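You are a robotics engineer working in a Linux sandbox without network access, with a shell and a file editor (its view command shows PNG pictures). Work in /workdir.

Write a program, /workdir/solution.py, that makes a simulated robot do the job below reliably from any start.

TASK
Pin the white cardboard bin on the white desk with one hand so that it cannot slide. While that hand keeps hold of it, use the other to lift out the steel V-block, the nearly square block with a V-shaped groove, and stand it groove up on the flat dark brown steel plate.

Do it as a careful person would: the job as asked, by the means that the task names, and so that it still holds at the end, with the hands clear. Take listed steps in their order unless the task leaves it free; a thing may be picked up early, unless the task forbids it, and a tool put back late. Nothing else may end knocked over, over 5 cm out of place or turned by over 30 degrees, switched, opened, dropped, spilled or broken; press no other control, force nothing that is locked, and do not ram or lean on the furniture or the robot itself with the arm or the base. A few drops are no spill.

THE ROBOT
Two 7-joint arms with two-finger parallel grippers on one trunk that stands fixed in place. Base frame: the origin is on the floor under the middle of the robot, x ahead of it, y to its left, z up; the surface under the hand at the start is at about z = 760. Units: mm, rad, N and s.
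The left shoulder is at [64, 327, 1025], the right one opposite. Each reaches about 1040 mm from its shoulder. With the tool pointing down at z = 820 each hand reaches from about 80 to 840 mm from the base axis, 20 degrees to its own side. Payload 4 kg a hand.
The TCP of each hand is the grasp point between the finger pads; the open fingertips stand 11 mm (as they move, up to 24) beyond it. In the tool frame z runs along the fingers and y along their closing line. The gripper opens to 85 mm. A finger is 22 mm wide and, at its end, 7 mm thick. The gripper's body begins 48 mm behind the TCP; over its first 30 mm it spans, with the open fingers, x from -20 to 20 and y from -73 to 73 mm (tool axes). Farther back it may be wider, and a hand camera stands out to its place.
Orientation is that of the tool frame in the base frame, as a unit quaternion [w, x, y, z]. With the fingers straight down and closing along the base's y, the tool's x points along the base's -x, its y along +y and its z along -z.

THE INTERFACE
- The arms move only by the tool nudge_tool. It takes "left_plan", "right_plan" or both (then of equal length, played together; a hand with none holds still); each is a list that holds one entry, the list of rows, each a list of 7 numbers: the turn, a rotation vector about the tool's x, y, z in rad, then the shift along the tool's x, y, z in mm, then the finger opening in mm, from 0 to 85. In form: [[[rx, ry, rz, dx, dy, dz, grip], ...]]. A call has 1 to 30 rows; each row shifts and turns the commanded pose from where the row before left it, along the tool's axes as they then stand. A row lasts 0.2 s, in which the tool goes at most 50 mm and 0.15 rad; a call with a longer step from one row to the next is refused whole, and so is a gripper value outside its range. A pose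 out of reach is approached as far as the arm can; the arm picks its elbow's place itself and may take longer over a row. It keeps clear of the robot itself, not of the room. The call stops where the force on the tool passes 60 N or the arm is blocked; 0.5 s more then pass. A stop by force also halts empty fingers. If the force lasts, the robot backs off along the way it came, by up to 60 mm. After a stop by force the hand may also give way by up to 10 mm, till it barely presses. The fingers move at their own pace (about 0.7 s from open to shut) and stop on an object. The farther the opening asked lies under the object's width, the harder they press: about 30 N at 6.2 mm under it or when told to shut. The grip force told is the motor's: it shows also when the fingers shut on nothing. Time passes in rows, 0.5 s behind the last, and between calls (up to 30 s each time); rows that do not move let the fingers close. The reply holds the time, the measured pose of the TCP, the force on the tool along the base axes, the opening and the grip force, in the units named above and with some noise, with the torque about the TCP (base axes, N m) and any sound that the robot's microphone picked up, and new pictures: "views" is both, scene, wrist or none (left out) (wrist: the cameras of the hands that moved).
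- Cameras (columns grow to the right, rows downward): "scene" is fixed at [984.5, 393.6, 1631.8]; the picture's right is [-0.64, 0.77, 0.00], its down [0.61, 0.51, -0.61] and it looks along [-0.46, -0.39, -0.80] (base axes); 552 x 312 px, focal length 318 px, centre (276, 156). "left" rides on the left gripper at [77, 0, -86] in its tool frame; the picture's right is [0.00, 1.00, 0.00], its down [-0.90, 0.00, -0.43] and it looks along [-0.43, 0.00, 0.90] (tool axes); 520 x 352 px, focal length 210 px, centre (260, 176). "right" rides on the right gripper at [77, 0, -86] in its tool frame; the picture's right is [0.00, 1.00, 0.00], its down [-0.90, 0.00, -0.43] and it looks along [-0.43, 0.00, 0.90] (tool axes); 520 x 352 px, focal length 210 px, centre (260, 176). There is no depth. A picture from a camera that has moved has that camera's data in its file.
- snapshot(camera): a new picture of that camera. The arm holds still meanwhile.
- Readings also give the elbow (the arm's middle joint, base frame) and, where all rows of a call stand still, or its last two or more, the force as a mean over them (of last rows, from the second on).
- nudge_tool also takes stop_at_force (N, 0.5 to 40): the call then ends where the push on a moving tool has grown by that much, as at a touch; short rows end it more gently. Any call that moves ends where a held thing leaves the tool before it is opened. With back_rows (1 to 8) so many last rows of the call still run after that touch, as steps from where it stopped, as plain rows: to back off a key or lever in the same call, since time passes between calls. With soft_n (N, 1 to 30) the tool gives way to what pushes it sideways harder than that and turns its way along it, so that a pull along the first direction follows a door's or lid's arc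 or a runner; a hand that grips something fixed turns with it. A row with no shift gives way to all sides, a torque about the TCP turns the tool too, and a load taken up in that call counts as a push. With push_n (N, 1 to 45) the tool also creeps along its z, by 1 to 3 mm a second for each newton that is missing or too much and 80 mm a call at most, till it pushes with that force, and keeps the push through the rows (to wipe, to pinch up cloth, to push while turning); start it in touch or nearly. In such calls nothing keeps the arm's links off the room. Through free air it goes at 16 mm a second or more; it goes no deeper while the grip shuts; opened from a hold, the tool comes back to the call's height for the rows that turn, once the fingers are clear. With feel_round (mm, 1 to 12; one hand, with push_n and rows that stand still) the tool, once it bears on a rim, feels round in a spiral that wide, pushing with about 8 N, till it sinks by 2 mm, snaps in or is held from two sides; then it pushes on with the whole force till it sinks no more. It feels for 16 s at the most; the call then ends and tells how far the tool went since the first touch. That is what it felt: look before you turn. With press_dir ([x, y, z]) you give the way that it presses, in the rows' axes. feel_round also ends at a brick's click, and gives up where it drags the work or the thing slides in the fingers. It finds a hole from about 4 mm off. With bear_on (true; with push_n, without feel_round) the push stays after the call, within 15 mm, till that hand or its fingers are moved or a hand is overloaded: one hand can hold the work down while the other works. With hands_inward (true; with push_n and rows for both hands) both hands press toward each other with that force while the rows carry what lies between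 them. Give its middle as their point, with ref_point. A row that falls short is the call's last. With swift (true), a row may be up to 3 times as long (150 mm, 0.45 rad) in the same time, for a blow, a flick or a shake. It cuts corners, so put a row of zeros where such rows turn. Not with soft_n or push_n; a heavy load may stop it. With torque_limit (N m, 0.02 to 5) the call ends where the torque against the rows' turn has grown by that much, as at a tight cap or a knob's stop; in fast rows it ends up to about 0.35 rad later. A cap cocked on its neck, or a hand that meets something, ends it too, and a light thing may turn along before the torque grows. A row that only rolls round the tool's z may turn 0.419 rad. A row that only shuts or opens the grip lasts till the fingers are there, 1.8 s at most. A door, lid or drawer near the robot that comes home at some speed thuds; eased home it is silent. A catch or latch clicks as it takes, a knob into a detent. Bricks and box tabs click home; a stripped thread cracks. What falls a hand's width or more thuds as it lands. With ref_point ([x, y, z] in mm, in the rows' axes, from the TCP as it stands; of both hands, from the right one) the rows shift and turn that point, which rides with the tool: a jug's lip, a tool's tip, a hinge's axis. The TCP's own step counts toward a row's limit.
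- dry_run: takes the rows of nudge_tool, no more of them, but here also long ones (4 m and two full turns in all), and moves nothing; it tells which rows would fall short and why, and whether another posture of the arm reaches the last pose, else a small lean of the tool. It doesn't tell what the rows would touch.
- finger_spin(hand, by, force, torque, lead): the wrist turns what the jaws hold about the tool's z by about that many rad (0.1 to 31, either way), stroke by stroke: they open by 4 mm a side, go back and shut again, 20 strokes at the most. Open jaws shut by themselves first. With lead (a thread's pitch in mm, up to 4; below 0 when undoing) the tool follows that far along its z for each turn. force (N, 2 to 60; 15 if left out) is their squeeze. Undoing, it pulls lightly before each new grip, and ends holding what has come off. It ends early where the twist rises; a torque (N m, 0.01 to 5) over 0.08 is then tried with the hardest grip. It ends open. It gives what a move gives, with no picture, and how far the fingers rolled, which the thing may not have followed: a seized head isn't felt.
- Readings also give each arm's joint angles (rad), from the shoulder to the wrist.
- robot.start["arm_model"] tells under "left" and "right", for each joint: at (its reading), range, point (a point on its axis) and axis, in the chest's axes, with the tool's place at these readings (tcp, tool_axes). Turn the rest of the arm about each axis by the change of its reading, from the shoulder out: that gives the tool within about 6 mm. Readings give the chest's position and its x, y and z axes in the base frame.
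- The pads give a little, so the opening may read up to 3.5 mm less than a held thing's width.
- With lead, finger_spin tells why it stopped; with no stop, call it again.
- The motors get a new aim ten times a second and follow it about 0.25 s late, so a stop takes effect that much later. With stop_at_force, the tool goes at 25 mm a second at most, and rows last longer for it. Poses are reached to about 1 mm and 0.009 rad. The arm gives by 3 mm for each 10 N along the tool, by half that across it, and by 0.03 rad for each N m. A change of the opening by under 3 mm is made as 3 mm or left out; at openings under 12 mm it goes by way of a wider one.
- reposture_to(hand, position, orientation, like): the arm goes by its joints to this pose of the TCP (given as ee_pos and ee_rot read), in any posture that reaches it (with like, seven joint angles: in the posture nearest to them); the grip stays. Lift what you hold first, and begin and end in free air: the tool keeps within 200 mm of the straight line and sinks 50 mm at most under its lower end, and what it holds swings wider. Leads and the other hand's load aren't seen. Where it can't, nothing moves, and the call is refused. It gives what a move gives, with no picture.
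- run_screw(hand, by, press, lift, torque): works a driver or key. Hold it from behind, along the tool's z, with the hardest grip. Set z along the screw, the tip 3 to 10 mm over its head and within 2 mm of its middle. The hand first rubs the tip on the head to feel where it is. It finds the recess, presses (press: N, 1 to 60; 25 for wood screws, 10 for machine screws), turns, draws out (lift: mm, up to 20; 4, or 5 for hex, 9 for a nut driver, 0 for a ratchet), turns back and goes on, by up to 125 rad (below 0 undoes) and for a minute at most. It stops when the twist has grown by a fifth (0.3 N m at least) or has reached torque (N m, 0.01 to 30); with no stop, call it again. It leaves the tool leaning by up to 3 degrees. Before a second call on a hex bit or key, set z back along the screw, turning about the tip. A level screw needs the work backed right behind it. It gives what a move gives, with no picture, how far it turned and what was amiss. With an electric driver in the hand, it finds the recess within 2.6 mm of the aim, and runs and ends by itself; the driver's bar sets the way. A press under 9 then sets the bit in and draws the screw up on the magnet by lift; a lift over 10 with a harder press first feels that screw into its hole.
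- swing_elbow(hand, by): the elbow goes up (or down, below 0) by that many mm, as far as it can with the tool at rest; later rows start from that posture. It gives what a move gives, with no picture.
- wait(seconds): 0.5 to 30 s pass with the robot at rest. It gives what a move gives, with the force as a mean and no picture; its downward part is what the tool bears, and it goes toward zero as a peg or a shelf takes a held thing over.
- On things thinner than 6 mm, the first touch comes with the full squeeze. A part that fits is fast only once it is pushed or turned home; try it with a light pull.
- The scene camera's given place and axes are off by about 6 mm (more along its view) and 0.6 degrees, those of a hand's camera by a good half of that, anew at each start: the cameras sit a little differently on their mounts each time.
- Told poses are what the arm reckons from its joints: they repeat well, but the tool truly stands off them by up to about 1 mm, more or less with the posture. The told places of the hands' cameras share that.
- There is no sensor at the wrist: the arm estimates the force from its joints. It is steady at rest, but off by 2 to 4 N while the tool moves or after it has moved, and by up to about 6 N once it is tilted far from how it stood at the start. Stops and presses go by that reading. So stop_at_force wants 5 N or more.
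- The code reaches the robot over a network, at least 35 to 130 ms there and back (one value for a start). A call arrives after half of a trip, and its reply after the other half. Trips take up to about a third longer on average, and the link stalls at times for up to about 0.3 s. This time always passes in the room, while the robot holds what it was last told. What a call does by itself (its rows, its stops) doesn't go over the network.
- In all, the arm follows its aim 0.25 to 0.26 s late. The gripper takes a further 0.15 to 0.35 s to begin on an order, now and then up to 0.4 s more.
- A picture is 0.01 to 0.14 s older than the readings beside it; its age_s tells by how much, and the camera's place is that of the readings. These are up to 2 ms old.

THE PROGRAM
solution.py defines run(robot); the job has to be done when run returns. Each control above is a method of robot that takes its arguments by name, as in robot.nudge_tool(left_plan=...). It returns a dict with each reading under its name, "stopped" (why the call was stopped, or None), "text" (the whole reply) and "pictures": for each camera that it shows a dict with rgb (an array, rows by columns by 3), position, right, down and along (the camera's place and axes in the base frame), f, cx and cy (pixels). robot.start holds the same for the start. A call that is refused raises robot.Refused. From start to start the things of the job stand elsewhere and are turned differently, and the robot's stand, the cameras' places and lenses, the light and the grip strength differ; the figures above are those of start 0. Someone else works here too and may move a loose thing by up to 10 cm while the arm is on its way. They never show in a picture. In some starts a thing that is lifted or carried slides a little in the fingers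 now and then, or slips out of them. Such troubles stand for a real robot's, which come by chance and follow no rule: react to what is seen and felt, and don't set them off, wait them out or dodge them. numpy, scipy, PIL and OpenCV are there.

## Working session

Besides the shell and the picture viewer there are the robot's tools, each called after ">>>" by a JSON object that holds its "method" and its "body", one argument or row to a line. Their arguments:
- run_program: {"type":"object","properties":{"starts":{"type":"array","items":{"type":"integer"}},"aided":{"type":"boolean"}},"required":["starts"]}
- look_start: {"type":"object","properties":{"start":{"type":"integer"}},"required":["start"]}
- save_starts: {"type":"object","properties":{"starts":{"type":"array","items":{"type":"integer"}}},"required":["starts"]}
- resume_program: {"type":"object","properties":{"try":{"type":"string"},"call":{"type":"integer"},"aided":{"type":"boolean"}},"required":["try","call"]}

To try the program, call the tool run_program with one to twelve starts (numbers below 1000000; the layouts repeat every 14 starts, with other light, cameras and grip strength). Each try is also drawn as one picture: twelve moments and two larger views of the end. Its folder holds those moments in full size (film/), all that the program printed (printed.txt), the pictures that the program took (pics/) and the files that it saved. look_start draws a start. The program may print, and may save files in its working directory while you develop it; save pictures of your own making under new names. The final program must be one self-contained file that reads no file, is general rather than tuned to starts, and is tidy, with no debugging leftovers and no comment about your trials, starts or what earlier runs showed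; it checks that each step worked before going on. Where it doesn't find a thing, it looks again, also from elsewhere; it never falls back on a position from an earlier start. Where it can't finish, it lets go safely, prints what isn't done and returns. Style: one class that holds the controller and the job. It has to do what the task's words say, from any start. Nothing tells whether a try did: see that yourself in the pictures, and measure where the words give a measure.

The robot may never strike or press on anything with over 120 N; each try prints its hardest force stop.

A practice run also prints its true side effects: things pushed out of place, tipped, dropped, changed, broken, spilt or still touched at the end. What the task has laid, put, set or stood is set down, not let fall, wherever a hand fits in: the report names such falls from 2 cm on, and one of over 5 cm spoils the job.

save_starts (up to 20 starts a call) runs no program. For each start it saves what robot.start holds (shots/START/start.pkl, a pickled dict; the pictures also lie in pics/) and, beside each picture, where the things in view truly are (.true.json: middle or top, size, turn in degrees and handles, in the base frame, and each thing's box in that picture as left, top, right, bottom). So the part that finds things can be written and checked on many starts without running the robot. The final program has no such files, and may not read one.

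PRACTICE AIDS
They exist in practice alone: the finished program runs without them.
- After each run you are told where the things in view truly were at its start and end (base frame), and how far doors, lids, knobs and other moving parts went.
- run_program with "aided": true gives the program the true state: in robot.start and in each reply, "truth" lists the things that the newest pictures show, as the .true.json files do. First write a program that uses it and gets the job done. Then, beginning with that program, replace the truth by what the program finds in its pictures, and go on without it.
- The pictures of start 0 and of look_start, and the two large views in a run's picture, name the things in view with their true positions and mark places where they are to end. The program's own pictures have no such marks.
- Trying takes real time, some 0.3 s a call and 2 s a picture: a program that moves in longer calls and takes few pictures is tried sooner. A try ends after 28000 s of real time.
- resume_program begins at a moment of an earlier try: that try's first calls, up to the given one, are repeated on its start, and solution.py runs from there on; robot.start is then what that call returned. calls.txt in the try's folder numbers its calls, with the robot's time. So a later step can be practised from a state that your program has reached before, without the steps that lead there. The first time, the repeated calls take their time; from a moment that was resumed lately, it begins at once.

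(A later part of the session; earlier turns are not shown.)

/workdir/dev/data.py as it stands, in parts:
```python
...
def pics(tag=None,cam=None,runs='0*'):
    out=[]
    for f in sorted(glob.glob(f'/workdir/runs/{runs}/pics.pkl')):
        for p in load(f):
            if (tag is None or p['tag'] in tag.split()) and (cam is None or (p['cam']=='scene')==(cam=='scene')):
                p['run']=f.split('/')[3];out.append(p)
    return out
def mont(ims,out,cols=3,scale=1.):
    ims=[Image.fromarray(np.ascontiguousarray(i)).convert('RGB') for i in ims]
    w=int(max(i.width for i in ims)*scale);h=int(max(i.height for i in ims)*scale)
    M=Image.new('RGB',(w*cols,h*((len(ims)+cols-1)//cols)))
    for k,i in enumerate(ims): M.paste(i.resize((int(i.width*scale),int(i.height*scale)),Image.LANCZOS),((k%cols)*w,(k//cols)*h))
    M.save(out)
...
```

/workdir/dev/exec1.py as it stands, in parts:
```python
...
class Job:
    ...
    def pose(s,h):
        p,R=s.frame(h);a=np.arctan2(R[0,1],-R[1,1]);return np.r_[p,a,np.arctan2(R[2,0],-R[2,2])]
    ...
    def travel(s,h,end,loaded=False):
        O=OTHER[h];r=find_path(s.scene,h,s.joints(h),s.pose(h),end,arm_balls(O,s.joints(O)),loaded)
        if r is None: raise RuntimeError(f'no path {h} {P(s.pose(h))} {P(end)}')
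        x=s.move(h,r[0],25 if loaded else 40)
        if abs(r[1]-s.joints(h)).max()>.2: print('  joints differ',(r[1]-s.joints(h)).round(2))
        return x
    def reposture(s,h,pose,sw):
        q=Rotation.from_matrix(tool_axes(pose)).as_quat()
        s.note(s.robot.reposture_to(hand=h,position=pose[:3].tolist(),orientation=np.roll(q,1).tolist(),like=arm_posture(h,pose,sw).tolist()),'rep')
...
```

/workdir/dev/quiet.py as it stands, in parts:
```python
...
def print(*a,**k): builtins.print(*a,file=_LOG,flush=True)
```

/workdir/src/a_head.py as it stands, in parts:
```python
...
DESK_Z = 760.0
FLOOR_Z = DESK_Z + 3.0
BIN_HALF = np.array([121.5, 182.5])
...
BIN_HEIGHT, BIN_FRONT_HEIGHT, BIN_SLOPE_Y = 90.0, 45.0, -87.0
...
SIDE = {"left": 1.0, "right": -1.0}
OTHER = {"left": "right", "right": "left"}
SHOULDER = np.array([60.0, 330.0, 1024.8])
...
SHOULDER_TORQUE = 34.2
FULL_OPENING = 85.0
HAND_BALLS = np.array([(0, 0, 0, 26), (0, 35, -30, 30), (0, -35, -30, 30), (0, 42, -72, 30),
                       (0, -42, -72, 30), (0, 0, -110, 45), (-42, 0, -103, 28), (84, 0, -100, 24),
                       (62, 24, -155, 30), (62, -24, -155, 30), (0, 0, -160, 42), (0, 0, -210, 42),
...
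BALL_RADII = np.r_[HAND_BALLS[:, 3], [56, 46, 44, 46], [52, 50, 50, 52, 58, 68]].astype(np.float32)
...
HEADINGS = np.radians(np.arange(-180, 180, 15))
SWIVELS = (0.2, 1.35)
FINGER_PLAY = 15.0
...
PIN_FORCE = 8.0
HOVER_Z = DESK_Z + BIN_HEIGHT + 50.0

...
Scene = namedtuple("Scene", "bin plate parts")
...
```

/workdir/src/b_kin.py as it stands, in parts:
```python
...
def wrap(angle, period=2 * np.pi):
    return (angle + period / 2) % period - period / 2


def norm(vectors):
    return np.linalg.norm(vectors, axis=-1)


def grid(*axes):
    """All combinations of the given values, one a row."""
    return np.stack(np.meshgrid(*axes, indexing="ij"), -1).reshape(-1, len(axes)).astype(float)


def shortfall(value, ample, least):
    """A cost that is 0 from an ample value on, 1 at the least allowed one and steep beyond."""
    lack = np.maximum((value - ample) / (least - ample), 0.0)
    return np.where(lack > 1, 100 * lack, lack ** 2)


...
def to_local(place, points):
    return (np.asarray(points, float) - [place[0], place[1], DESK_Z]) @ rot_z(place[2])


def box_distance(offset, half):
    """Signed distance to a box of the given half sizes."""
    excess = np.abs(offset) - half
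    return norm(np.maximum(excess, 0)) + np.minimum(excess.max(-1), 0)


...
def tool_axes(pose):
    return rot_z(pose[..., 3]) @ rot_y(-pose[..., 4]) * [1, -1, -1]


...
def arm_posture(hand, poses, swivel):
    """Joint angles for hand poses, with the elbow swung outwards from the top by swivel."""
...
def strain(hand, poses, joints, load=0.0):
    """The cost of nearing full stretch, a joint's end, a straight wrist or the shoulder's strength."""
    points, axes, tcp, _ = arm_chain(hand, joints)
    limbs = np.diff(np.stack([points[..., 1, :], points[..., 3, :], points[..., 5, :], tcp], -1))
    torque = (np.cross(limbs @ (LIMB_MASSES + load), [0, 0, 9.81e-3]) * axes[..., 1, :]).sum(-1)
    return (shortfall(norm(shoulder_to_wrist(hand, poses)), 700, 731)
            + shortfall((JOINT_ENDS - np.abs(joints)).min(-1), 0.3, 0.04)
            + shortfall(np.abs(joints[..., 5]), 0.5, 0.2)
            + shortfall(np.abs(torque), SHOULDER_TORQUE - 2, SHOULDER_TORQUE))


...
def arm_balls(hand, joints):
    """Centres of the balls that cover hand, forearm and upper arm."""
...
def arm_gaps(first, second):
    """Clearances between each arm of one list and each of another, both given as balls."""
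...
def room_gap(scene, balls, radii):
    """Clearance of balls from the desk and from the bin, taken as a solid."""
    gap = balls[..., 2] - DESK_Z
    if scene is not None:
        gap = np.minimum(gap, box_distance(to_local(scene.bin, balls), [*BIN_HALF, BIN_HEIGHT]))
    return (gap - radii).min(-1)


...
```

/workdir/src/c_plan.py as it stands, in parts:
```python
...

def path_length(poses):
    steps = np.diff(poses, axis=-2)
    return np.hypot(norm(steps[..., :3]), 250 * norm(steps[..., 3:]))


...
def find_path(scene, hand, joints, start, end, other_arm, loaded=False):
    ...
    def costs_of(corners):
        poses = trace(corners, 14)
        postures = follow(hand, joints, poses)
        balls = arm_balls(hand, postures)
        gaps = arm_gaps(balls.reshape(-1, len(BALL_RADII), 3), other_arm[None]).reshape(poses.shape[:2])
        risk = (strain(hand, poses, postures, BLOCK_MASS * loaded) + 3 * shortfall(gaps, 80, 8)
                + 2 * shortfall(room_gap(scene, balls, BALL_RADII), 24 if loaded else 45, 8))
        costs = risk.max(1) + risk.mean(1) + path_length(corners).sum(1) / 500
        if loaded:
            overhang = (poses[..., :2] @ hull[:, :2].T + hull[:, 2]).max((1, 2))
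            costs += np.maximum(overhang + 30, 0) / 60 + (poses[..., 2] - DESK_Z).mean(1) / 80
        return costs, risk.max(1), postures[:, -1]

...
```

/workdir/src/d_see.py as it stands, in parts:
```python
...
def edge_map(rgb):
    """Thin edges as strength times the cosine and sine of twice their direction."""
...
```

```bash
cd /workdir && cat src/d_see.py; cat dev/env.py dev/data.py dev/build.sh dev/quiet.py
```

```text
# ---------------------------------------------------------------- vision

def project(view, points):
    """Pixel positions of points, and their depths."""
    local = (points - view.origin) @ view.axes
    depth = np.maximum(local[..., 2:], 1.0)
    return view.focal * local[..., :2] / depth + view.middle, depth[..., 0]


def sample(image, pixels):
    """An image's values at a two-dimensional array of pixel positions; 0 outside it."""
    return cv2.remap(image, pixels.astype(np.float32), None, cv2.INTER_LINEAR)


def edge_map(rgb):
    """Thin edges as strength times the cosine and sine of twice their direction."""
    logs = np.log(cv2.GaussianBlur(rgb, (0, 0), 0.8) + 25)
    slopes = np.gradient(logs, axis=1) + 1j * np.gradient(logs, axis=0)
    squares = (slopes ** 2).mean(2)
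    size, angle = np.sqrt(np.abs(squares)).astype(np.float32), np.angle(squares)
    pixels = np.dstack(np.indices(size.shape)[::-1])
    across = np.dstack([np.cos(angle / 2), np.sin(angle / 2)])
    beside = [sample(size, pixels + step * across) for step in (-1, 1, -3, 3)]
    rise = np.maximum(size - (beside[2] + beside[3]) / 2, 0) * (size > np.maximum(*beside[:2]))
    strength = rise ** 2 / (rise ** 2 + (2 * np.median(size) + 0.004) ** 2)
    return -strength[..., None] * np.dstack([np.cos(angle), np.sin(angle)])


def make_view(picture, shift=0.0, solids=()):
    """A picture made ready for measuring; the convex solids (corner points) hide parts of it."""
    rgb = picture["rgb"].astype(np.float32)
    axes = np.column_stack([picture[name] for name in ("right", "down", "along")])
    view = View(np.add(picture["position"], shift), axes, picture["f"],
                np.array([picture["cx"], picture["cy"]]) - 0.5, None, None)
    free = np.ones(rgb.shape[:2], np.float32)
    for corners in solids:
        pixels, depths = project(view, corners)
        if depths.min() > 8:
            cv2.fillConvexPoly(free, cv2.convexHull(pixels.astype(np.int32)), 0)
    free = cv2.erode(free, np.ones((7, 7)))
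    edges = (np.dstack([edge_map(rgb), free]) * free[..., None]).astype(np.float32)
    return view._replace(edges=edges)


def wireframe(edges, spacing):
    """Samples along edges (start, end, two face normals, how many must face the eye, weight)."""
    rows = []
    for start, end, first, second, needed, weight in edges:
        count = int(norm(np.subtract(end, start)) / spacing) + 1
        step = np.subtract(end, start) / count
        rows += [np.r_[start + (i + 0.5) * step, step * weight, first, second, needed] for i in range(count)]
    return np.array(rows, np.float32)


def block_model(axes, spacing):
    """The block's wireframe, standing on z = 0 with the given axes."""
    length, width, height = BLOCK_HALF
    middle = np.abs(axes[2]) @ BLOCK_HALF
    profile = np.array([(-width, -height), (width, -height), (width, height), (GROOVE_HALF, height),
                        (0, height - GROOVE_DEPTH), (-GROOVE_HALF, height), (-width, height)])
    corners = profile @ axes.T[1:] + middle * UP
    along, across, groove = axes.T
    normals = [-across, -groove, across, groove, groove, groove, groove, -across]
    edges = []
    for i, corner in enumerate(corners):
        faces = (groove + across, groove - across, 2) if i == 4 else (normals[i], normals[i + 1], 1)
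        edges.append((corner - length * along, corner + length * along, *faces))
        edges += [(corners[i - 1] + length * end, corner + length * end, normals[i], end, 1)
                  for end in (along, -along)]
    return wireframe([(*edge, 1.0 if max(edge[0][2], edge[1][2]) > 2 * middle - 1 else 0.4)
                      for edge in edges], spacing)


def plate_model(spacing):
    corners = rectangle(PLATE_HALF, PLATE_Z - DESK_Z)
    return wireframe([(corners[i - 1], corners[i], UP, UP, 0, 1.0) for i in range(4)], spacing)


def bin_model(spacing):
    """The bin's wireframe: the rim, and the corners and foot of the walls inside and outside."""
    edges = []
    for half, floor, facing in ((BIN_HALF, 1.0, 1), (BIN_HALF - BIN_WALLS, 5.0, -1)):
        feet = rectangle(half, floor)
        tops = np.c_[feet[:, :2], side_height(feet[:, 1])]
        rim = np.insert(tops, [2, 4], [[x, BIN_SLOPE_Y, BIN_HEIGHT] for x in (half[0], -half[0])], 0)
        normals = facing * np.array([[-1, 0, 0], [0, -1, 0], [1, 0, 0], [0, 1, 0], [-1, 0, 0]])
        needed, weight = (1, 0.35) if facing > 0 else (2, 1.0)
        edges += [(rim[i - 1], rim[i], UP, UP, 0, weight) for i in range(6)]
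        edges += [(feet[i - 1], feet[i], normals[i], normals[i], 2, weight) for i in range(4)]
        edges += [(feet[i], tops[i], normals[i], normals[i + 1], needed, weight) for i in range(4)]
    return wireframe(edges, spacing)


def pads_model(opening):
    """The edges of the finger pads that the hand camera sees, in the tool frame."""
    lines = np.array([[(11, 1, -26.5), (11, 1, 9)], [(11, 7.5, -26.5), (11, 7.5, 9)],
                      [(11, 1, 10), (11, 7.5, 10)], [(-11, 0, -26), (-11, 0, 7)],
                      [(-8, 0, 11), (8, 0, 11)]]) + [0, opening / 2, -2]
    return wireframe([(*line * [1, side, 1], UP, UP, 0, 3.0 if i == 2 else 1.0)
                      for i, line in enumerate(lines) for side in (-1, 1)], 2)


def match(views, model, places, blur):
    """How much of the model's edges is found, and how much is in sight, at places [x, y, z, yaw]."""
    found, sighted = np.zeros((2, len(places)))
    points, steps, first, second = np.split(model[:, :12], 4, 1)
    for view in views:
        sigma = max(blur * view.focal / norm(places[:, :3].mean(0) - view.origin), 0.9)
        edges = cv2.GaussianBlur(view.edges, (0, 0), sigma)
        for start in range(0, len(places), 2000):
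            batch = slice(start, start + 2000)
            frames = rot_z(-places[batch, 3]).astype(np.float32)
            rays = points - np.einsum("nij,nj->ni", frames, view.origin - places[batch, :3])[:, None].astype(np.float32)
            to_camera = frames @ view.axes.astype(np.float32)
            spots, ways = rays @ to_camera, steps @ to_camera
            depth = np.maximum(spots[..., 2], 1)
            u, v = spots[..., 0] / depth, spots[..., 1] / depth
            du, dv = ways[..., 0] - ways[..., 2] * u, ways[..., 1] - ways[..., 2] * v
            facing = sum(np.einsum("nsi,si->ns", rays, normal) < -0.1 * depth for normal in (first, second))
            length = np.hypot(du, dv) + 1e-6
            seen = sample(edges, np.dstack([u, v]) * view.focal + view.middle.astype(np.float32))
            agreement = (seen[..., 0] * (du * du - dv * dv) + seen[..., 1] * 2 * du * dv) / length ** 2
            length *= facing >= model[:, 12]
            found[batch] += (length * np.clip(2.5 * sigma * agreement, -1, 1)).sum(1)
            sighted[batch] += (length * seen[..., 2]).sum(1)
    return found, sighted


def best_fit(views, model, places, steps, tries=12):
    """Refines the best of the places, which lie steps apart, till the model fits the views."""
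    def evidence(candidates):
        found, sighted = match(views, model, candidates, 0.6 * steps[0])
        return found - 0.3 * sighted, found / (sighted + 1e-6)

    scores, kept = evidence(places)[0], []
    while len(kept) < tries and np.isfinite(scores.max()):
        kept.append(places[scores.argmax()])
        scores[(np.abs(places - kept[-1]) <= 1.5 * steps).all(1)] = -np.inf
    moves = grid(*[np.arange(-2, 3) if step else [0] for step in steps])
    while steps[0] > 0.3:
        steps = steps / 2
        candidates = np.array(kept)[:, None] + moves * steps
        scores = evidence(candidates.reshape(-1, 4))[0].reshape(len(kept), -1)
        order = np.argsort(-scores.max(1))[:len(kept) * 2 // 3 + 1]
        kept = candidates[order, scores.argmax(1)[order]]
    return Fit(kept[0], *np.ravel(evidence(kept[:1])))


import sys,time;sys.path.insert(0,'/workdir/dev')
from data import *
for _f in 'a_head b_kin c_plan d_see'.split(): exec(compile(open(f'/workdir/src/{_f}.py').read(),_f,'exec'))
np.set_printoptions(precision=1,suppress=True,linewidth=200)
def P(p): return np.r_[p[:3],np.degrees(p[3:])].round().astype(int).tolist()
def tool(p,h=None):
    h=h or p['cam'];q=p['state'][h+'_ee_rot'];return np.array(p['state'][h+'_ee_pos']),Rotation.from_quat([*q[1:],q[0]]).as_matrix()
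def calib(ps):
    vs=[]
    for p in ps:
        t,R=tool(p);v=make_view(p);vs.append(v._replace(origin=(v.origin-t)@R,axes=R.T@v.axes))
    r=np.arange(-10.5,11,1.5)
    return best_fit(vs,pads_model(85.2),grid(r,r,r,[0]),np.array([1.5,1.5,1.5,0]))
@functools.lru_cache(None)
def offset(run,h): return calib([p for p in pics('start home','hand',run) if p['cam']==h]).place[:3]
CUBE=grid(*[[-1,1]]*3)
def solids(p):
    out=[]
    for h in SIDE:
        t,R=tool(p,h);m,hf=gripper_boxes(p['state'][h+'_opening']);c=m[:,None]+hf[:,None]*CUBE
        out+=list(np.vstack([c,c*[1,-1,1]])@R.T+t)
        if h!=p['cam']: out+=list((arm_balls(h,np.array(p['state'][h+'_joint angles']))[:,None]+BALL_RADII[:,None,None]*CUBE*.8)[11:])
    return out
def V(p,cal=True):
    return make_view(p,-tool(p)[1]@offset(p['run'],p['cam']) if cal and p['cam']!='scene' else 0.,solids(p))
def draw(v,rgb,model,place,k=2,col=(0,255,0)):
    im=cv2.resize(rgb,None,fx=k,fy=k,interpolation=cv2.INTER_CUBIC) if rgb.shape[0]<400 else rgb
    R=rot_z(place[3]);X=model[:,:3]@R.T+place[:3];u,d=project(v,X);ray=(X-v.origin)@R
    vis=((ray*model[:,6:9]).sum(1)<-.1*d)*1+((ray*model[:,9:12]).sum(1)<-.1*d)>=model[:,12]
    for a in u[vis]: cv2.circle(im,tuple(((a+.5)*k-.5).round().astype(int).tolist()),1,col,-1)
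    return im
import pickle,glob,numpy as np,functools
from PIL import Image
@functools.lru_cache(None)
def load(f): return pickle.load(open(f,'rb'))
def pics(tag=None,cam=None,runs='0*'):
    out=[]
    for f in sorted(glob.glob(f'/workdir/runs/{runs}/pics.pkl')):
        for p in load(f):
            if (tag is None or p['tag'] in tag.split()) and (cam is None or (p['cam']=='scene')==(cam=='scene')):
                p['run']=f.split('/')[3];out.append(p)
    return out
def mont(ims,out,cols=3,scale=1.):
    ims=[Image.fromarray(np.ascontiguousarray(i)).convert('RGB') for i in ims]
    w=int(max(i.width for i in ims)*scale);h=int(max(i.height for i in ims)*scale)
    M=Image.new('RGB',(w*cols,h*((len(ims)+cols-1)//cols)))
    for k,i in enumerate(ims): M.paste(i.resize((int(i.width*scale),int(i.height*scale)),Image.LANCZOS),((k%cols)*w,(k//cols)*h))
    M.save(out)
def place(p,n): t=p['T'][n];return np.array([*t['centre'][:2],np.radians(t['yaw'])])
def proj(p,X):
    d=np.asarray(X,float)-p['position'];z=d@p['along'];return np.stack([p['f']*(d@p['right'])/z+p['cx']-.5,p['f']*(d@p['down'])/z+p['cy']-.5],-1)
def crop(p,X,mm=55,size=150,im=None):
    import cv2
    u=proj(p,X);r=mm*p['f']/((np.asarray(X)-p['position'])@p['along']);k=size/2/r
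    return cv2.warpAffine(p['rgb'] if im is None else im,np.array([[k,0,size/2-k*u[0]],[0,k,size/2-k*u[1]]]),(size,size),flags=cv2.INTER_CUBIC)
#!/bin/bash
cd /workdir
(cat src/a_head.py src/b_kin.py src/c_plan.py dev/quiet.py dev/tq.py; sed -n '/^PARTS/,$p' dev/layouts.py; cat $1) | sed "/    print(' '\*1500)/d" > solution.py
import builtins
_LOG=open('log.txt','w')
def print(*a,**k): builtins.print(*a,file=_LOG,flush=True)
```

```bash
cd /workdir && cat dev/exec1.py; cat dev/tplan.py dev/layouts.py
```

```text
import pickle
def P(p): return np.r_[p[:3],np.degrees(p[3:])].round().astype(int).tolist()
class Job:
    def __init__(s,robot):
        s.robot=robot;s.state=robot.start;s.grip={h:85. for h in SIDE};s.scene=None;s.T={};s.pics=[];s.note(robot.start,'start')
    def note(s,r,tag=''):
        if 'left_ee_pos' in r: s.state=r
        for t in r.get('truth',[]) if r['pictures'] else []:
            n=t['name']
            if n in('lot bin','vee block','steel plate'):
                o=s.T.get(n)
                if o and (norm(np.subtract(o['centre'],t['centre']))>1.5 or abs(o['yaw']-t['yaw'])>1): print('  ~',tag,s.state['time_s'],n,o['centre'],o['yaw'],'->',t['centre'],t['yaw'],t['tilt'])
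                s.T[n]=t
        for c,p in r['pictures'].items():
            s.pics.append(dict(p,cam=c,tag=tag,T=dict(s.T),truth=r.get('truth'),state={k:v for k,v in s.state.items() if k not in('pictures','text','truth')}))
        if r['stopped']: print('  STOP',tag,r['stopped'].replace('the force on the tool changed by as much as was asked','touch').split('; the commanded')[0])
        for k in r:
            if not k.startswith(('stopped','left_','right_','chest','left joints','right joints')) and k not in('stopped','text','time_s','truth','pictures','taken','arm_model'): print('  KEY',k,r[k])
        return r
    def frame(s,h):
        q=s.state[h+'_ee_rot'];return np.array(s.state[h+'_ee_pos']),Rotation.from_quat([*q[1:],q[0]]).as_matrix()
    def pose(s,h):
        p,R=s.frame(h);a=np.arctan2(R[0,1],-R[1,1]);return np.r_[p,a,np.arctan2(R[2,0],-R[2,2])]
    def joints(s,h): return np.array(s.state[h+'_joint angles'])
    def move(s,h,corners,step=40,**k):
        C=np.vstack([s.pose(h),corners]);C[1:,3]+=C[0,3]+wrap(C[1,3]-C[0,3])-C[1,3]
        p,R=s.frame(h);rows=[]
        for a,b,l in zip(C[:-1],C[1:],path_length(C)):
            for x in np.linspace(a,b,int(l/min(step,35))+2)[1:]:
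                A=tool_axes(x);rows.append([*Rotation.from_matrix(R.T@A).as_rotvec(),*(R.T@(x[:3]-p)),s.grip[h]]);p,R=x[:3],A
        rows=np.array(rows).tolist()
        for i in range(0,len(rows),30):
            r=s.note(s.robot.nudge_tool(**{h+'_plan':[rows[i:i+30]]},**k),'move')
            if r['stopped']: break
        e=s.pose(h)-C[-1];e[3]=wrap(e[3])
        if norm(e[:3])>3 or norm(e[3:])>.03: print('  miss',h,P(e))
        return r
    def still(s,h,n,grip=None,**k):
        if grip is not None: s.grip[h]=float(grip)
        return s.note(s.robot.nudge_tool(**{h+'_plan':[[[0,0,0,0,0,0,s.grip[h]]]*n]},**k),'still')
    def travel(s,h,end,loaded=False):
        O=OTHER[h];r=find_path(s.scene,h,s.joints(h),s.pose(h),end,arm_balls(O,s.joints(O)),loaded)
        if r is None: raise RuntimeError(f'no path {h} {P(s.pose(h))} {P(end)}')
        x=s.move(h,r[0],25 if loaded else 40)
        if abs(r[1]-s.joints(h)).max()>.2: print('  joints differ',(r[1]-s.joints(h)).round(2))
        return x
    def reposture(s,h,pose,sw):
        q=Rotation.from_matrix(tool_axes(pose)).as_quat()
        s.note(s.robot.reposture_to(hand=h,position=pose[:3].tolist(),orientation=np.roll(q,1).tolist(),like=arm_posture(h,pose,sw).tolist()),'rep')
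    def home(s,h): return np.array([560,340*SIDE[h],1040,0,.4])
    def snap(s,c,tag): return s.note(s.robot.snapshot(camera=c),tag)
    def view(s,h,xy,H,back,side=0):
        d=np.array(xy[:2])-(SHOULDER*[1,SIDE[h],1])[:2];a=np.arctan2(d[1],d[0]);p=np.r_[xy[:2],FLOOR_Z+H,a,.45]
        p[:3]+=rot_z(a)@[-back,side,0]-tool_axes(p)@[77,0,-86];return p
    def model(s):
        g=lambda n:np.array([*s.T[n]['centre'][:2],np.radians(s.T[n]['yaw'])])
        s.scene=Scene(g('lot bin'),g('steel plate'),part_points(g('lot bin')));s.block=Block(np.array(s.T['vee block']['centre']),rot_z(g('vee block')[2]))
    def show(s,tag,h): print(tag,s.state['time_s'],P(s.pose(h)),s.state[h+'_ft_force'],s.state[h+'_opening'],s.state[h+'_finger_force'],'other',s.state[OTHER[h]+'_ft_force'])
    def run(s):
        for h in SIDE: s.reposture(h,s.home(h),1.35);s.snap(h,'home')
        s.snap('scene','home');s.model()
        s.travel('left',s.view('left',s.scene.bin,400,130));s.snap('left','bin')
        s.travel('left',s.view('left',s.block.centre,270,60,40));s.snap('left','block')
        s.travel('left',s.home('left'))
        s.travel('right',s.view('right',s.scene.plate,350,90));s.snap('right','plate')
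        s.travel('right',s.home('right'));s.snap('scene','plan');s.model()
        plan=rank_plans(s.scene,s.block)[0];H=plan.picker;O=OTHER[H];print('plan',round(plan.cost,1),H,P(plan.pin))
        s.reposture(H,s.home(H),plan.pick_swivel);s.reposture(O,s.home(O),plan.pin_swivel)
        s.travel(O,at_height(plan.pin,HOVER_Z));s.snap(O,'pinhover');s.snap('scene','pinhover')
        print('pin joints',(arm_posture(O,s.pose(O),plan.pin_swivel)-s.joints(O)).round(2))
        old=s.scene.bin;s.model()
        pin=np.r_[to_world(s.scene.bin,to_local(old,plan.pin[:3])),plan.pin[3]+s.scene.bin[2]-old[2],plan.pin[4]]
        s.grip[O]=PIN_OPENING;s.move(O,at_height(pin,HOVER_Z));s.move(O,at_height(pin,pin[2]+35));s.snap(O,'pinlow')
        s.move(O,pin,stop_at_force=10);s.show('down',O)
        s.still(O,1,0);s.show('pinched',O)
        s.still(O,4,push_n=PIN_FORCE,bear_on=True,press_dir=(s.frame(O)[1].T@[0,0,-1.]).tolist());s.show('pressed',O);s.snap(O,'pinned')
        for n in range(6):
            s.model();ob=arm_balls(O,s.joints(O))[None]
            (c0,t0),(c1,t1)=[best_transfers(s.scene,s.block,H,plan.pick_swivel,ob,r) for r in(False,True)];tr=t0[0] or t1[0]
            print('transfer',c0,c1,P(tr.grasp),P(tr.release),tr.width)
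            s.grip[H]=85.;s.travel(H,hover_poses(s.scene,tr.grasp));s.snap(H,'hover');s.snap('scene','hover')
            old=s.block;s.model()
            if norm(old.centre-s.block.centre)>3: continue
            s.still(H,1,tr.width+FINGER_PLAY);s.move(H,at_height(tr.grasp,tr.grasp[2]+45),15);s.snap(H,'low')
            s.move(H,tr.grasp,stop_at_force=10);s.show('at grasp',H)
            s.still(H,1,0);s.show('gripped',H);s.snap(H,'gripped')
            if tr.kind=='slide':
                a=at_height(tr.grasp,tr.grasp[2]+1);b=np.r_[tr.release[:2],a[2],a[3:]];c=at_height(tr.release,a[2]);c[3]=a[3]+wrap(c[3]-a[3])
                s.move(H,[a,b,c,at_height(c,tr.grasp[2])],8);s.show('slid',H);s.still(H,1,tr.width+FINGER_PLAY);s.move(H,hover_poses(s.scene,tr.release),15);s.snap(H,'placed');continue
            r=s.move(H,hover_poses(s.scene,tr.grasp),15);s.show('lifted',H);s.snap(H,'lifted')
            if not r['stopped']:
                r=s.travel(H,hover_poses(s.scene,tr.release),True);s.show('carried',H);s.snap(H,'carried');s.snap('scene','carried')
            if r['stopped']:
                s.still(H,1,85);s.snap(H,'dropped');s.snap('scene','dropped');s.move(H,at_height(s.pose(H),max(s.pose(H)[2],HOVER_Z)));s.snap(H,'dropped');continue
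            s.move(H,at_height(tr.release,tr.release[2]+20),15)
            s.move(H,at_height(tr.release,tr.release[2]-6),2,stop_at_force=7);s.show('down',H)
            s.still(H,1,tr.width+FINGER_PLAY);s.move(H,hover_poses(s.scene,tr.release),15);s.snap(H,'placed')
            if tr.kind=='place': break
        s.travel(H,s.home(H));s.show('pin end',O)
        s.still(O,1,PIN_OPENING);s.move(O,at_height(pin,HOVER_Z),15);s.travel(O,s.home(O));s.snap('scene','end')
def run(robot):
    j=Job(robot)
    try: j.run()
    except Exception as e: print('EXC',repr(e))
    pickle.dump(j.pics,open('pics.pkl','wb'))
    print(' '*1500)
import sys,time;sys.path.insert(0,'/workdir/dev')
for f in 'a_head b_kin c_plan'.split(): exec(open(f'/workdir/src/{f}.py').read())
from layouts import truth,part_points
np.set_printoptions(precision=0,suppress=True,linewidth=200)
def P(p): return np.r_[p[:3],np.degrees(p[3:])].round().astype(int).tolist()
for s in map(int,sys.argv[1:]):
    b,v,pl=truth(s);sc=Scene(b,pl,part_points(b));bl=Block(np.array([v[0],v[1],781.]),rot_z(v[2]))
    t=time.time();plans=rank_plans(sc,bl);print('== layout',s,len(plans),round(time.time()-t,1),'s')
    for p in plans[:1]:
        tr=p.transfer;O=OTHER[p.picker];ob=arm_balls(O,arm_posture(O,p.pin,p.pin_swivel))
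        print(round(float(p.cost),1),p.picker,p.pick_swivel,'pin',P(p.pin),p.pin_swivel,'grasp',P(tr.grasp),round(tr.width),'gap',hand_gaps(tr.grasp[None],tr.width+FINGER_PLAY,obstacle_points(sc)),'rel',P(tr.release),tr.kind)
        if tr.kind!='place':
            R=tool_axes(tr.release)@tool_axes(tr.grasp).T;bl=Block(tr.release[:3]+R@(bl.centre-tr.grasp[:3]),R@bl.axes)
            c,trs=best_transfers(sc,bl,p.picker,p.pick_swivel,ob[None],False);tr=trs[0];print('   then',c.tolist(),tr and (P(tr.grasp),P(tr.release)))
            if tr is None: continue
        a,e=hover_poses(sc,tr.grasp),hover_poses(sc,tr.release);t=time.time();q=arm_posture(p.picker,a,p.pick_swivel)
        r=find_path(sc,p.picker,q,a,e,ob,True)
        if r is None: print('   no path');continue
        B=arm_balls(p.picker,follow(p.picker,q,trace(r[0][None],30))[0])
        print('   path',[P(c) for c in r[0][1:3]],'armgap',arm_gaps(B,ob[None]).min().round(),'room',room_gap(sc,B,BALL_RADII).min().round(),round(time.time()-t,1),'s')
import json,glob,numpy as np
def truth(s):
    T={}
    for f in glob.glob(f'/workdir/shots/{s}/pics/*.true.json'):
        for t in json.load(open(f))['things']: T[t['name']]=t
    g=lambda n:np.array([*T[n]['centre'][:2],np.radians(T[n]['yaw'])])
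    return g('lot bin'),g('vee block'),g('steel plate')
PARTS=[(-76,-87.5,65,78,32,36),(-76.5,67,256,78,32,36),(-9.5,-103,97.5,100,32,16),(66,84,106.5,100,32,16)]
def part_points(b):
    out=[]
    for x,y,a,l,w,h in PARTS:
        u,v=np.meshgrid(np.linspace(-l/2,l/2,14),np.linspace(-w/2,w/2,5));a=np.radians(a)
        X=x+u*np.cos(a)-v*np.sin(a);Y=y+u*np.sin(a)+v*np.cos(a)
        out.append(np.c_[b[0]+(X*np.cos(b[2])-Y*np.sin(b[2])).ravel(),b[1]+(X*np.sin(b[2])+Y*np.cos(b[2])).ravel(),np.full(X.size,763+h)])
    return np.vstack(out)
```

```bash
cd /workdir && cat > /tmp/m1.py <<'E'
exec(open('/workdir/dev/env.py').read())
ps=[p for p in pics(None,None,'011_start13')]
print([(p['tag'],p['cam']) for p in ps])
sel=[p for p in ps if p['tag'] in 'start home bin block plate pinhover hover'.split()][:12]
mont([p['rgb'] for p in sel],'v/a.png',3)
print([(p['tag'],p['cam']) for p in sel])
E
python /tmp/m1.py; ls /tmp/*.py; cat /tmp/c7.py; cat /tmp/c5.py
```

```text
[('start', 'scene'), ('start', 'right'), ('start', 'left'), ('home', 'left'), ('home', 'right'), ('home', 'scene'), ('bin', 'left'), ('block', 'left'), ('plate', 'right'), ('plan', 'scene'), ('pinhover', 'right'), ('pinhover', 'scene'), ('pinlow', 'right'), ('pinned', 'right'), ('hover', 'left'), ('hover', 'scene'), ('low', 'left'), ('gripped', 'left'), ('lifted', 'left'), ('carried', 'left'), ('carried', 'scene'), ('dropped', 'left'), ('dropped', 'scene'), ('dropped', 'left'), ('hover', 'left'), ('hover', 'scene'), ('low', 'left'), ('gripped', 'left'), ('lifted', 'left'), ('dropped', 'left'), ('dropped', 'scene'), ('dropped', 'left'), ('hover', 'left'), ('hover', 'scene'), ('low', 'left'), ('gripped', 'left'), ('lifted', 'left'), ('carried', 'left'), ('carried', 'scene'), ('placed', 'left'), ('end', 'scene')]
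[('start', 'scene'), ('start', 'right'), ('start', 'left'), ('home', 'left'), ('home', 'right'), ('home', 'scene'), ('bin', 'left'), ('block', 'left'), ('plate', 'right'), ('pinhover', 'right'), ('pinhover', 'scene'), ('hover', 'left')]
/tmp/c.py
/tmp/c2.py
/tmp/c3.py
/tmp/c4.py
/tmp/c5.py
/tmp/c6.py
/tmp/c7.py
/tmp/exp.py
/tmp/exp2.py
/tmp/exp3.py
/tmp/f.py
/tmp/m1.py
/tmp/t1.py
/tmp/t2.py
/tmp/t3.py
/tmp/t4.py
/tmp/tp44.py
exec(open('/workdir/dev/env.py').read())
def tones(rgb):
    rgb=cv2.GaussianBlur(rgb.astype(np.float32),(0,0),1);low=rgb.min(2)*(rgb.max(2)<250)
    w=np.median(rgb[low>=np.percentile(low,90)],0);L=np.log((rgb+3)/(w+3));return np.dstack([L.mean(2),L[...,0]-L[...,2]])
for tag,cam in(('start','hand'),('home','hand'),('home','scene'),('bin','hand'),('block','hand'),('plate','hand'),('carried','hand'),('pinhover','hand')):
    R={k:[] for k in('plate','floor','shade','jaw','strap')}
    for p in pics(tag,cam,'00[67]*')+pics(tag,cam,'011*'):
        T=tones(p['rgb']);v=V(p,0);q=pics('plan',None,p['run'])[0];b=place(q,'lot bin');pl=place(q,'steel plate')
        for k,X in dict(plate=to_world(pl,grid(range(-80,81,20),range(-50,51,20),[6])),floor=to_world(b,grid(range(-20,21,10),range(-20,100,10),[3])),shade=to_world(b,grid([-108,108],[-20,-10,0,10,150,160],[3])),jaw=to_world(b,grid([-76.5,-68,-85],[67],[37])),strap=to_world(b,[[56,118,17],[76,50,17]])).items():
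            u=project(v,X)[0][None];ok=sample(v.edges,u)[0,:,2]>.9
            if ok.sum()>1:
                t=sample(T,u)[0][ok];R[k].append(t[t[:,1].argmin()] if k=='shade' else np.median(t,0))
    print(tag,cam,*['%s b %.2f..%.2f w %.2f..%.2f |'%(k,*np.array([np.min(r,0),np.max(r,0)]).T.ravel()) for k,r in R.items() if r])
exec(open('/workdir/dev/env.py').read())
FACES=[np.eye(3),Rotation.from_rotvec([QUARTER,0,0]).as_matrix(),rot_y(QUARTER),rot_y(np.pi)]
for run in sorted({p['run'] for p in pics(runs='00[67]*')}):
    L=pics('bin block','hand',run);vs=[V(p) for p in L];c=place(L[0],'lot bin');b=place(L[0],'vee block');t=time.time()
    spots=to_world(c,grid(np.arange(-95,96,5),np.arange(-155,156,5),[3]));out=[]
    near=norm(spots[:,:2]-b[:2])<30
    for sp in spots[near],spots[~near]:
      for i,A in enumerate(FACES):
        yaws=np.radians(np.arange(0,360 if i in(1,2) else 180,10));G=np.c_[np.repeat(sp,len(yaws),0),np.tile(yaws,len(sp))]
        f=best_fit(vs,block_model(A,9),G,np.array([5,5,0,.175]));out.append('%4.0f/%.2f'%(f.evidence,f.share))
    print(run,*out[:4],'|',*out[4:],round(time.time()-t,1))
```

View /workdir/v/a.png

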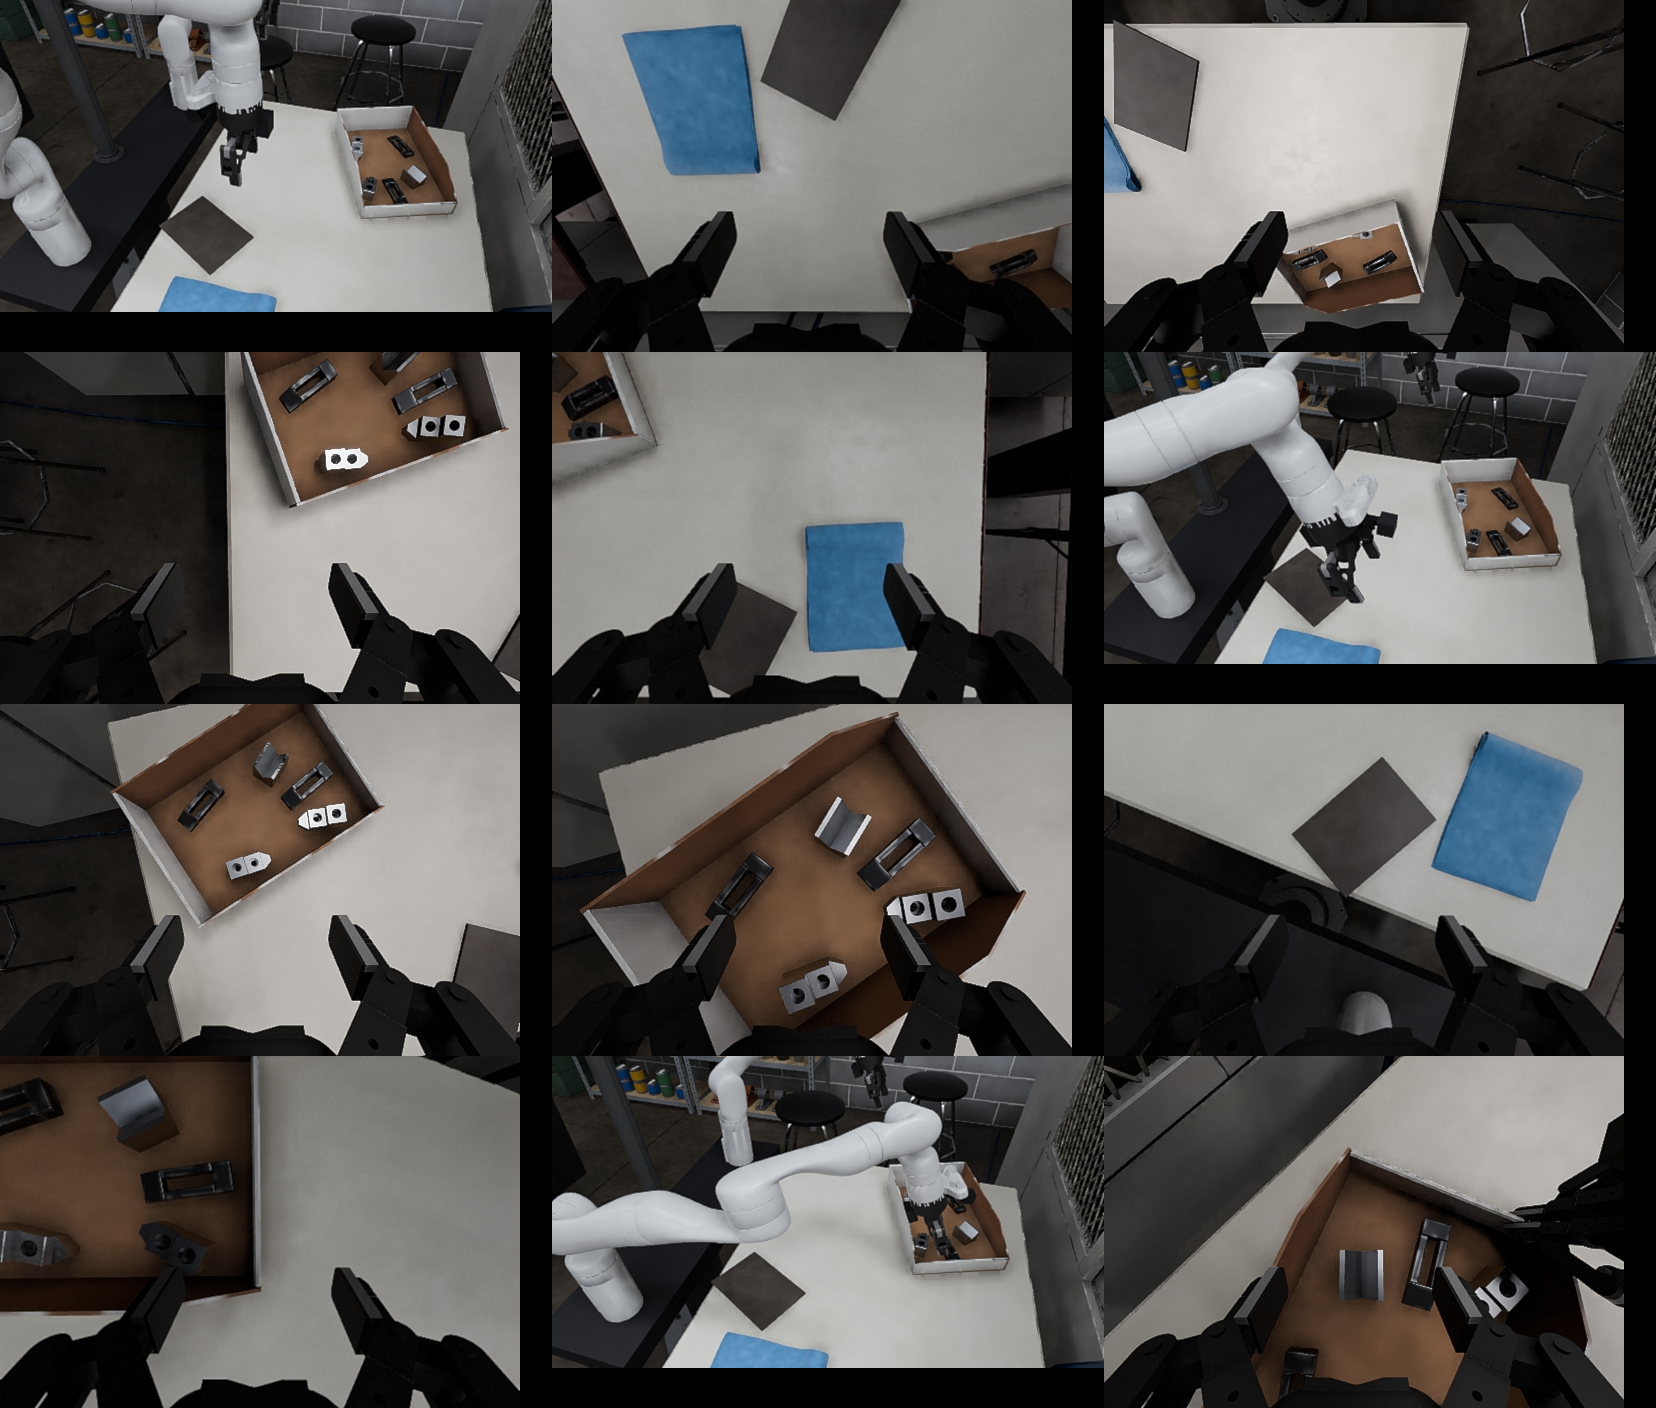

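```bash
cd /workdir && cp -r src src_v2 && python - <<'E'
import re
def sub(f,a,b,n=1):
    s=open(f).read();assert a in s,(f,a);open(f,'w').write(s.replace(a,b,n))
sub('src/a_head.py','SWIVELS = (0.2, 1.35)','SWIVELS = (0.2, 1.45)')
sub('src/a_head.py','BIN_HEIGHT + 50.0','BIN_HEIGHT + 60.0')
sub('src/a_head.py','FULL_OPENING = 85.0\n','FULL_OPENING = 85.0\nCAMERA_PLACE, CAMERA_TILT = np.array([77.0, 0.0, -86.0]), 0.445\n')
sub('src/b_kin.py','shortfall(np.abs(joints[..., 5]), 0.5, 0.2)','shortfall(joints[..., 5], 0.5, 0.2)')
sub('src/b_kin.py','''    gap = balls[..., 2] - DESK_Z
    if scene is not None:
        gap = np.minimum(gap, box_distance(to_local(scene.bin, balls), [*BIN_HALF, BIN_HEIGHT]))
    return (gap - radii).min(-1)''','''    heights = balls[..., 2] - DESK_Z
    if scene.bin is None:
        return (heights - BIN_HEIGHT - radii).min(-1)
    from_bin = box_distance(to_local(scene.bin, balls), [*BIN_HALF, BIN_HEIGHT])
    return (np.minimum(heights, from_bin) - radii).min(-1)''')
sub('src/c_plan.py','''                + 2 * shortfall(room_gap(scene, balls, BALL_RADII), 24 if loaded else 45, 8))
''','''                + 2 * shortfall(room_gap(scene, balls, radii), 24 if loaded else 45, 8))
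''')
sub('src/c_plan.py','''    if loaded:
        hull = Convex''','''    radii = BALL_RADII.copy()
    if loaded:
        radii[0] += 12
        hull = Convex''')
sub('src/c_plan.py','def path_length(poses):','''def rest_pose(hand, outward=0.0):
    """A high pose on the hand's own side, swung outward about the shoulder, that overlooks the desk."""
    x, y, z = SHOULDER + [500 * np.cos(outward), 500 * np.sin(outward), 70]
    return np.array([x, SIDE[hand] * y, z, SIDE[hand] * (outward - 0.2), 0.65])


def look_poses(hand, swivel, start, target, height, other_arm, views):
    """Poses from which the hand's camera sees a target from a new side, the best first."""
    options = grid(np.linspace(-0.75, 0.75, 11), np.linspace(-0.75, 0.75, 11), HEADINGS[::2])
    slants, headings = options[:, :2], options[:, 2]
    ahead = -(slants * np.c_[np.cos(headings), np.sin(headings)]).sum(1)
    rays = height * np.c_[slants, np.ones(len(slants))]
    poses = np.c_[target + rays, headings, CAMERA_TILT + np.arctan(ahead) - 0.22]
    poses[:, :3] -= tool_axes(poses) @ CAMERA_PLACE
    joints = arm_posture(hand, poses, swivel)
    sight = target + rays[:, None, None] * np.linspace(0.2, 1, 9)[:, None, None]
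    costs = (strain(hand, poses, joints) + 3 * norm(slants) ** 2 + np.abs(wrap(headings - start[3])) / 3
             + 2 * shortfall(arm_gaps(arm_balls(hand, joints), other_arm[None])[:, 0], 90, 25)
             + 2 * ((norm(sight - other_arm) - BALL_RADII).min((1, 2)) < 10))
    for view in views:
        eye = view.origin - target
        costs += 3 * np.maximum(1 - norm(slants - eye[:2] / eye[2]) / 0.5, 0)
    return [poses[i] for i in np.argsort(costs)[:6] if costs[i] < 100]


def path_length(poses):''')
sub('src/d_see.py','def make_view(','''def tone_map(rgb):
    """Which pixels are brown like the bin's floor, and which dark and dull like the plate."""
    rgb = cv2.GaussianBlur(rgb, (0, 0), 1) + 3
    whiteness = rgb.min(2) * (rgb.max(2) < 253)
    logs = np.log(rgb / np.median(rgb[whiteness >= np.percentile(whiteness, 90)], 0))
    light, warmth = logs.mean(2), logs[..., 0] - logs[..., 2]
    return np.dstack([warmth > 0.22, (np.abs(warmth - 0.05) < 0.2) & (light < -0.17)])


def make_view(''')
sub('src/d_see.py','''    edges = (np.dstack([edge_map(rgb), free]) * free[..., None]).astype(np.float32)
    return view._replace(edges=edges)''','''    edges, tones = (np.dstack([layers * free[..., None], free]).astype(np.float32)
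                    for layers in (edge_map(rgb), tone_map(rgb)))
    return view._replace(edges=edges, tones=tones)''')
E
cat > dev/surv.py <<'E'
import pickle
def P(p): return np.r_[p[:3],np.degrees(p[3:])].round().astype(int).tolist()
class Job:
    def __init__(s,robot):
        s.robot=robot;s.state=robot.start;s.grip={h:85. for h in SIDE};s.scene=Scene(None,None,None);s.T={};s.pics=[];s.note(robot.start,'start')
    def note(s,r,tag=''):
        if 'left_ee_pos' in r: s.state=r
        for t in r.get('truth',[]) if r['pictures'] else []: s.T[t['name']]=t
        for c,p in r['pictures'].items():
            s.pics.append(dict(p,cam=c,tag=tag,T=s.T,truth=r.get('truth'),state={k:v for k,v in s.state.items() if k not in('pictures','text','truth')}))
        if r['stopped']: print('  STOP',tag,r['stopped'])
        return r
E
sed -n '/def frame/,/def home/p' dev/exec1.py >> dev/surv.py
cat >> dev/surv.py <<'E'
    def snap(s,c,tag): return make_view(s.note(s.robot.snapshot(camera=c),tag)['pictures'][c])
    def look(s,h,t,H,views,tag):
        p=look_poses(h,1.45,s.pose(h),np.r_[t[:2],FLOOR_Z],H,arm_balls(OTHER[h],s.joints(OTHER[h])),views)[0];print(tag,P(p));s.travel(h,p);return s.snap(h,tag)
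    def run(s):
        for h in SIDE: s.reposture(h,rest_pose(h),1.45)
        for h in ['left','right','scene']: s.snap(h,'home')
        s.look('left',s.T['lot bin']['centre'],400,[],'bin');vs=[]
        for i in range(3): vs.append(s.look('left',s.T['lot bin']['centre'],310,vs,'block'))
        s.travel('left',rest_pose('left'))
        s.look('right',s.T['steel plate']['centre'],330,[],'plate')
def run(robot):
    j=Job(robot)
    try: j.run()
    except Exception as e: print('EXC',repr(e))
    pickle.dump(j.pics,open('pics.pkl','wb'))
E
cat > dev/build.sh <<'E'
#!/bin/bash
cd /workdir
cat src/a_head.py src/b_kin.py src/c_plan.py src/d_see.py dev/quiet.py "$@" > solution.py
E
dev/build.sh dev/surv.py; python dev/tplan.py 0 1 2 3 4 5 6 7 8 9 10 11 12 13
```

```text
== layout 0 6 4.9 s
1.9 left 1.45 pin [600, 48, 852, -85, -20] 1.45 grasp [826, 204, 792, 29, 30] 44 gap [13.] rel [412, -197, 795, -75, 30] place
   path [[553, 217, 918, -18, 26], [338, -92, 823, -51, 39]] armgap 63.0 room 34.0 0.4 s
== layout 1 12 3.1 s
0.1 right 0.2 pin [599, 166, 852, 77, 0] 1.45 grasp [735, -5, 791, 10, 15] 50 gap [25.] rel [723, -257, 794, -90, 15] place
   path [[709, -141, 912, -16, 13], [695, -244, 823, -75, 14]] armgap 100.0 room 30.0 0.4 s
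== layout 2 2 4.3 s
14.9 left 0.2 pin [576, 358, 852, 51, 60] 1.45 grasp [831, 292, 796, -4, 25] 50 gap [13.] rel [832, 290, 796, 45, 25] slide
   then [8.173380995104292] ([830, 289, 791, 34, 40], [784, -155, 794, -30, 40])
   path [[774, 102, 912, 12, 33], [763, -20, 836, -25, 31]] armgap 30.0 room 29.0 0.4 s
== layout 3 6 5.4 s
11.5 left 1.45 pin [838, 65, 852, 38, 40] 0.2 grasp [713, 272, 794, 62, 5] 50 gap [22.] rel [728, 245, 794, 15, 5] slide
   then [6.626190030882339] ([727, 251, 789, -75, 55], [717, -303, 792, -30, 55])
   no path
== layout 4 6 3.2 s
3.1 left 0.2 pin [607, 190, 852, 15, 50] 0.2 grasp [725, 399, 792, 38, 25] 44 gap [11.] rel [604, -67, 795, -105, 25] place
   path [[811, 186, 913, -5, 28], [740, 17, 882, -61, 21]] armgap 67.0 room 34.0 0.4 s
== layout 5 12 10.2 s
6.5 left 0.2 pin [591, 84, 825, 21, 60] 0.2 grasp [648, 177, 792, -135, 30] 44 gap [13.] rel [741, -165, 795, -45, 30] place
   path [[701, 94, 908, -106, 24], [756, -19, 822, -70, 28]] armgap 66.0 room 32.0 0.4 s
== layout 6 9 4.5 s
8.4 right 1.45 pin [670, 199, 852, 11, 30] 1.45 grasp [881, 171, 794, 35, 50] 44 gap [12.] rel [835, 137, 794, 45, 50] slide
   then [2.1025971472263336] ([835, 137, 790, 45, 50], [782, -161, 793, -30, 50])
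   path [[795, -47, 913, 22, 48], [829, -146, 829, -10, 56]] armgap 72.0 room 26.0 0.4 s
== layout 7 13 3.0 s
8.4 right 1.45 pin [969, 236, 852, -46, 60] 0.2 grasp [865, -11, 795, -12, 45] 56 gap [17.] rel [866, -13, 795, 15, 45] slide
   then [1.0129601955413818] ([865, -12, 791, 4, 45], [785, -283, 794, -45, 45])
   path [[804, -145, 915, -2, 42], [780, -271, 827, -43, 44]] armgap 177.0 room 34.0 0.4 s
== layout 8 15 7.8 s
6.1 left 1.45 pin [652, 147, 842, 80, 30] 0.2 grasp [830, 169, 790, -76, 50] 44 gap [8.] rel [678, -127, 793, 15, 50] place
   path [[649, 348, 978, -31, 17], [459, -17, 987, -16, 50]] armgap 27.0 room 36.0 0.4 s
== layout 9 6 4.3 s
14.0 left 1.45 pin [818, 36, 852, 9, 30] 1.45 grasp [954, 231, 794, 22, 50] 50 gap [8.] rel [906, 201, 794, 0, 50] slide
   then [3.7550283670425415] ([906, 200, 790, 11, 50], [683, -89, 793, -15, 50])
   path [[725, 235, 915, -35, 64], [614, -25, 857, -26, 66]] armgap 49.0 room 31.0 0.4 s
== layout 10 12 1.2 s
0.5 right 1.45 pin [648, 302, 852, 80, 0] 0.2 grasp [783, 101, 791, 13, 40] 50 gap [20.] rel [851, -159, 794, -15, 40] place
   path [[802, -79, 921, 0, 35], [841, -141, 826, -4, 33]] armgap 104.0 room 34.0 0.4 s
== layout 11 9 4.1 s
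0.5 right 1.45 pin [436, 64, 852, 152, -20] 1.45 grasp [575, 260, 792, 86, 30] 44 gap [12.] rel [762, -224, 795, -45, 30] place
   path [[665, 14, 918, 33, 27], [727, -174, 824, -25, 26]] armgap 77.0 room 34.0 0.4 s
== layout 12 12 3.2 s
2.5 right 0.2 pin [727, 323, 852, 3, 0] 0.2 grasp [602, 142, 791, -64, -15] 50 gap [8.] rel [753, -209, 794, -135, -15] place
   path [[591, -53, 909, -101, -17], [682, -116, 823, -117, -18]] armgap 105.0 room 34.0 0.4 s
== layout 13 9 2.3 s
2.1 left 1.45 pin [766, -44, 808, -161, -20] 1.45 grasp [856, 115, 792, -47, 35] 44 gap [14.] rel [368, -201, 795, -120, 35] place
   path [[634, 103, 914, -84, 36], [421, -58, 822, -109, 45]] armgap 77.0 room 34.0 0.4 s
```

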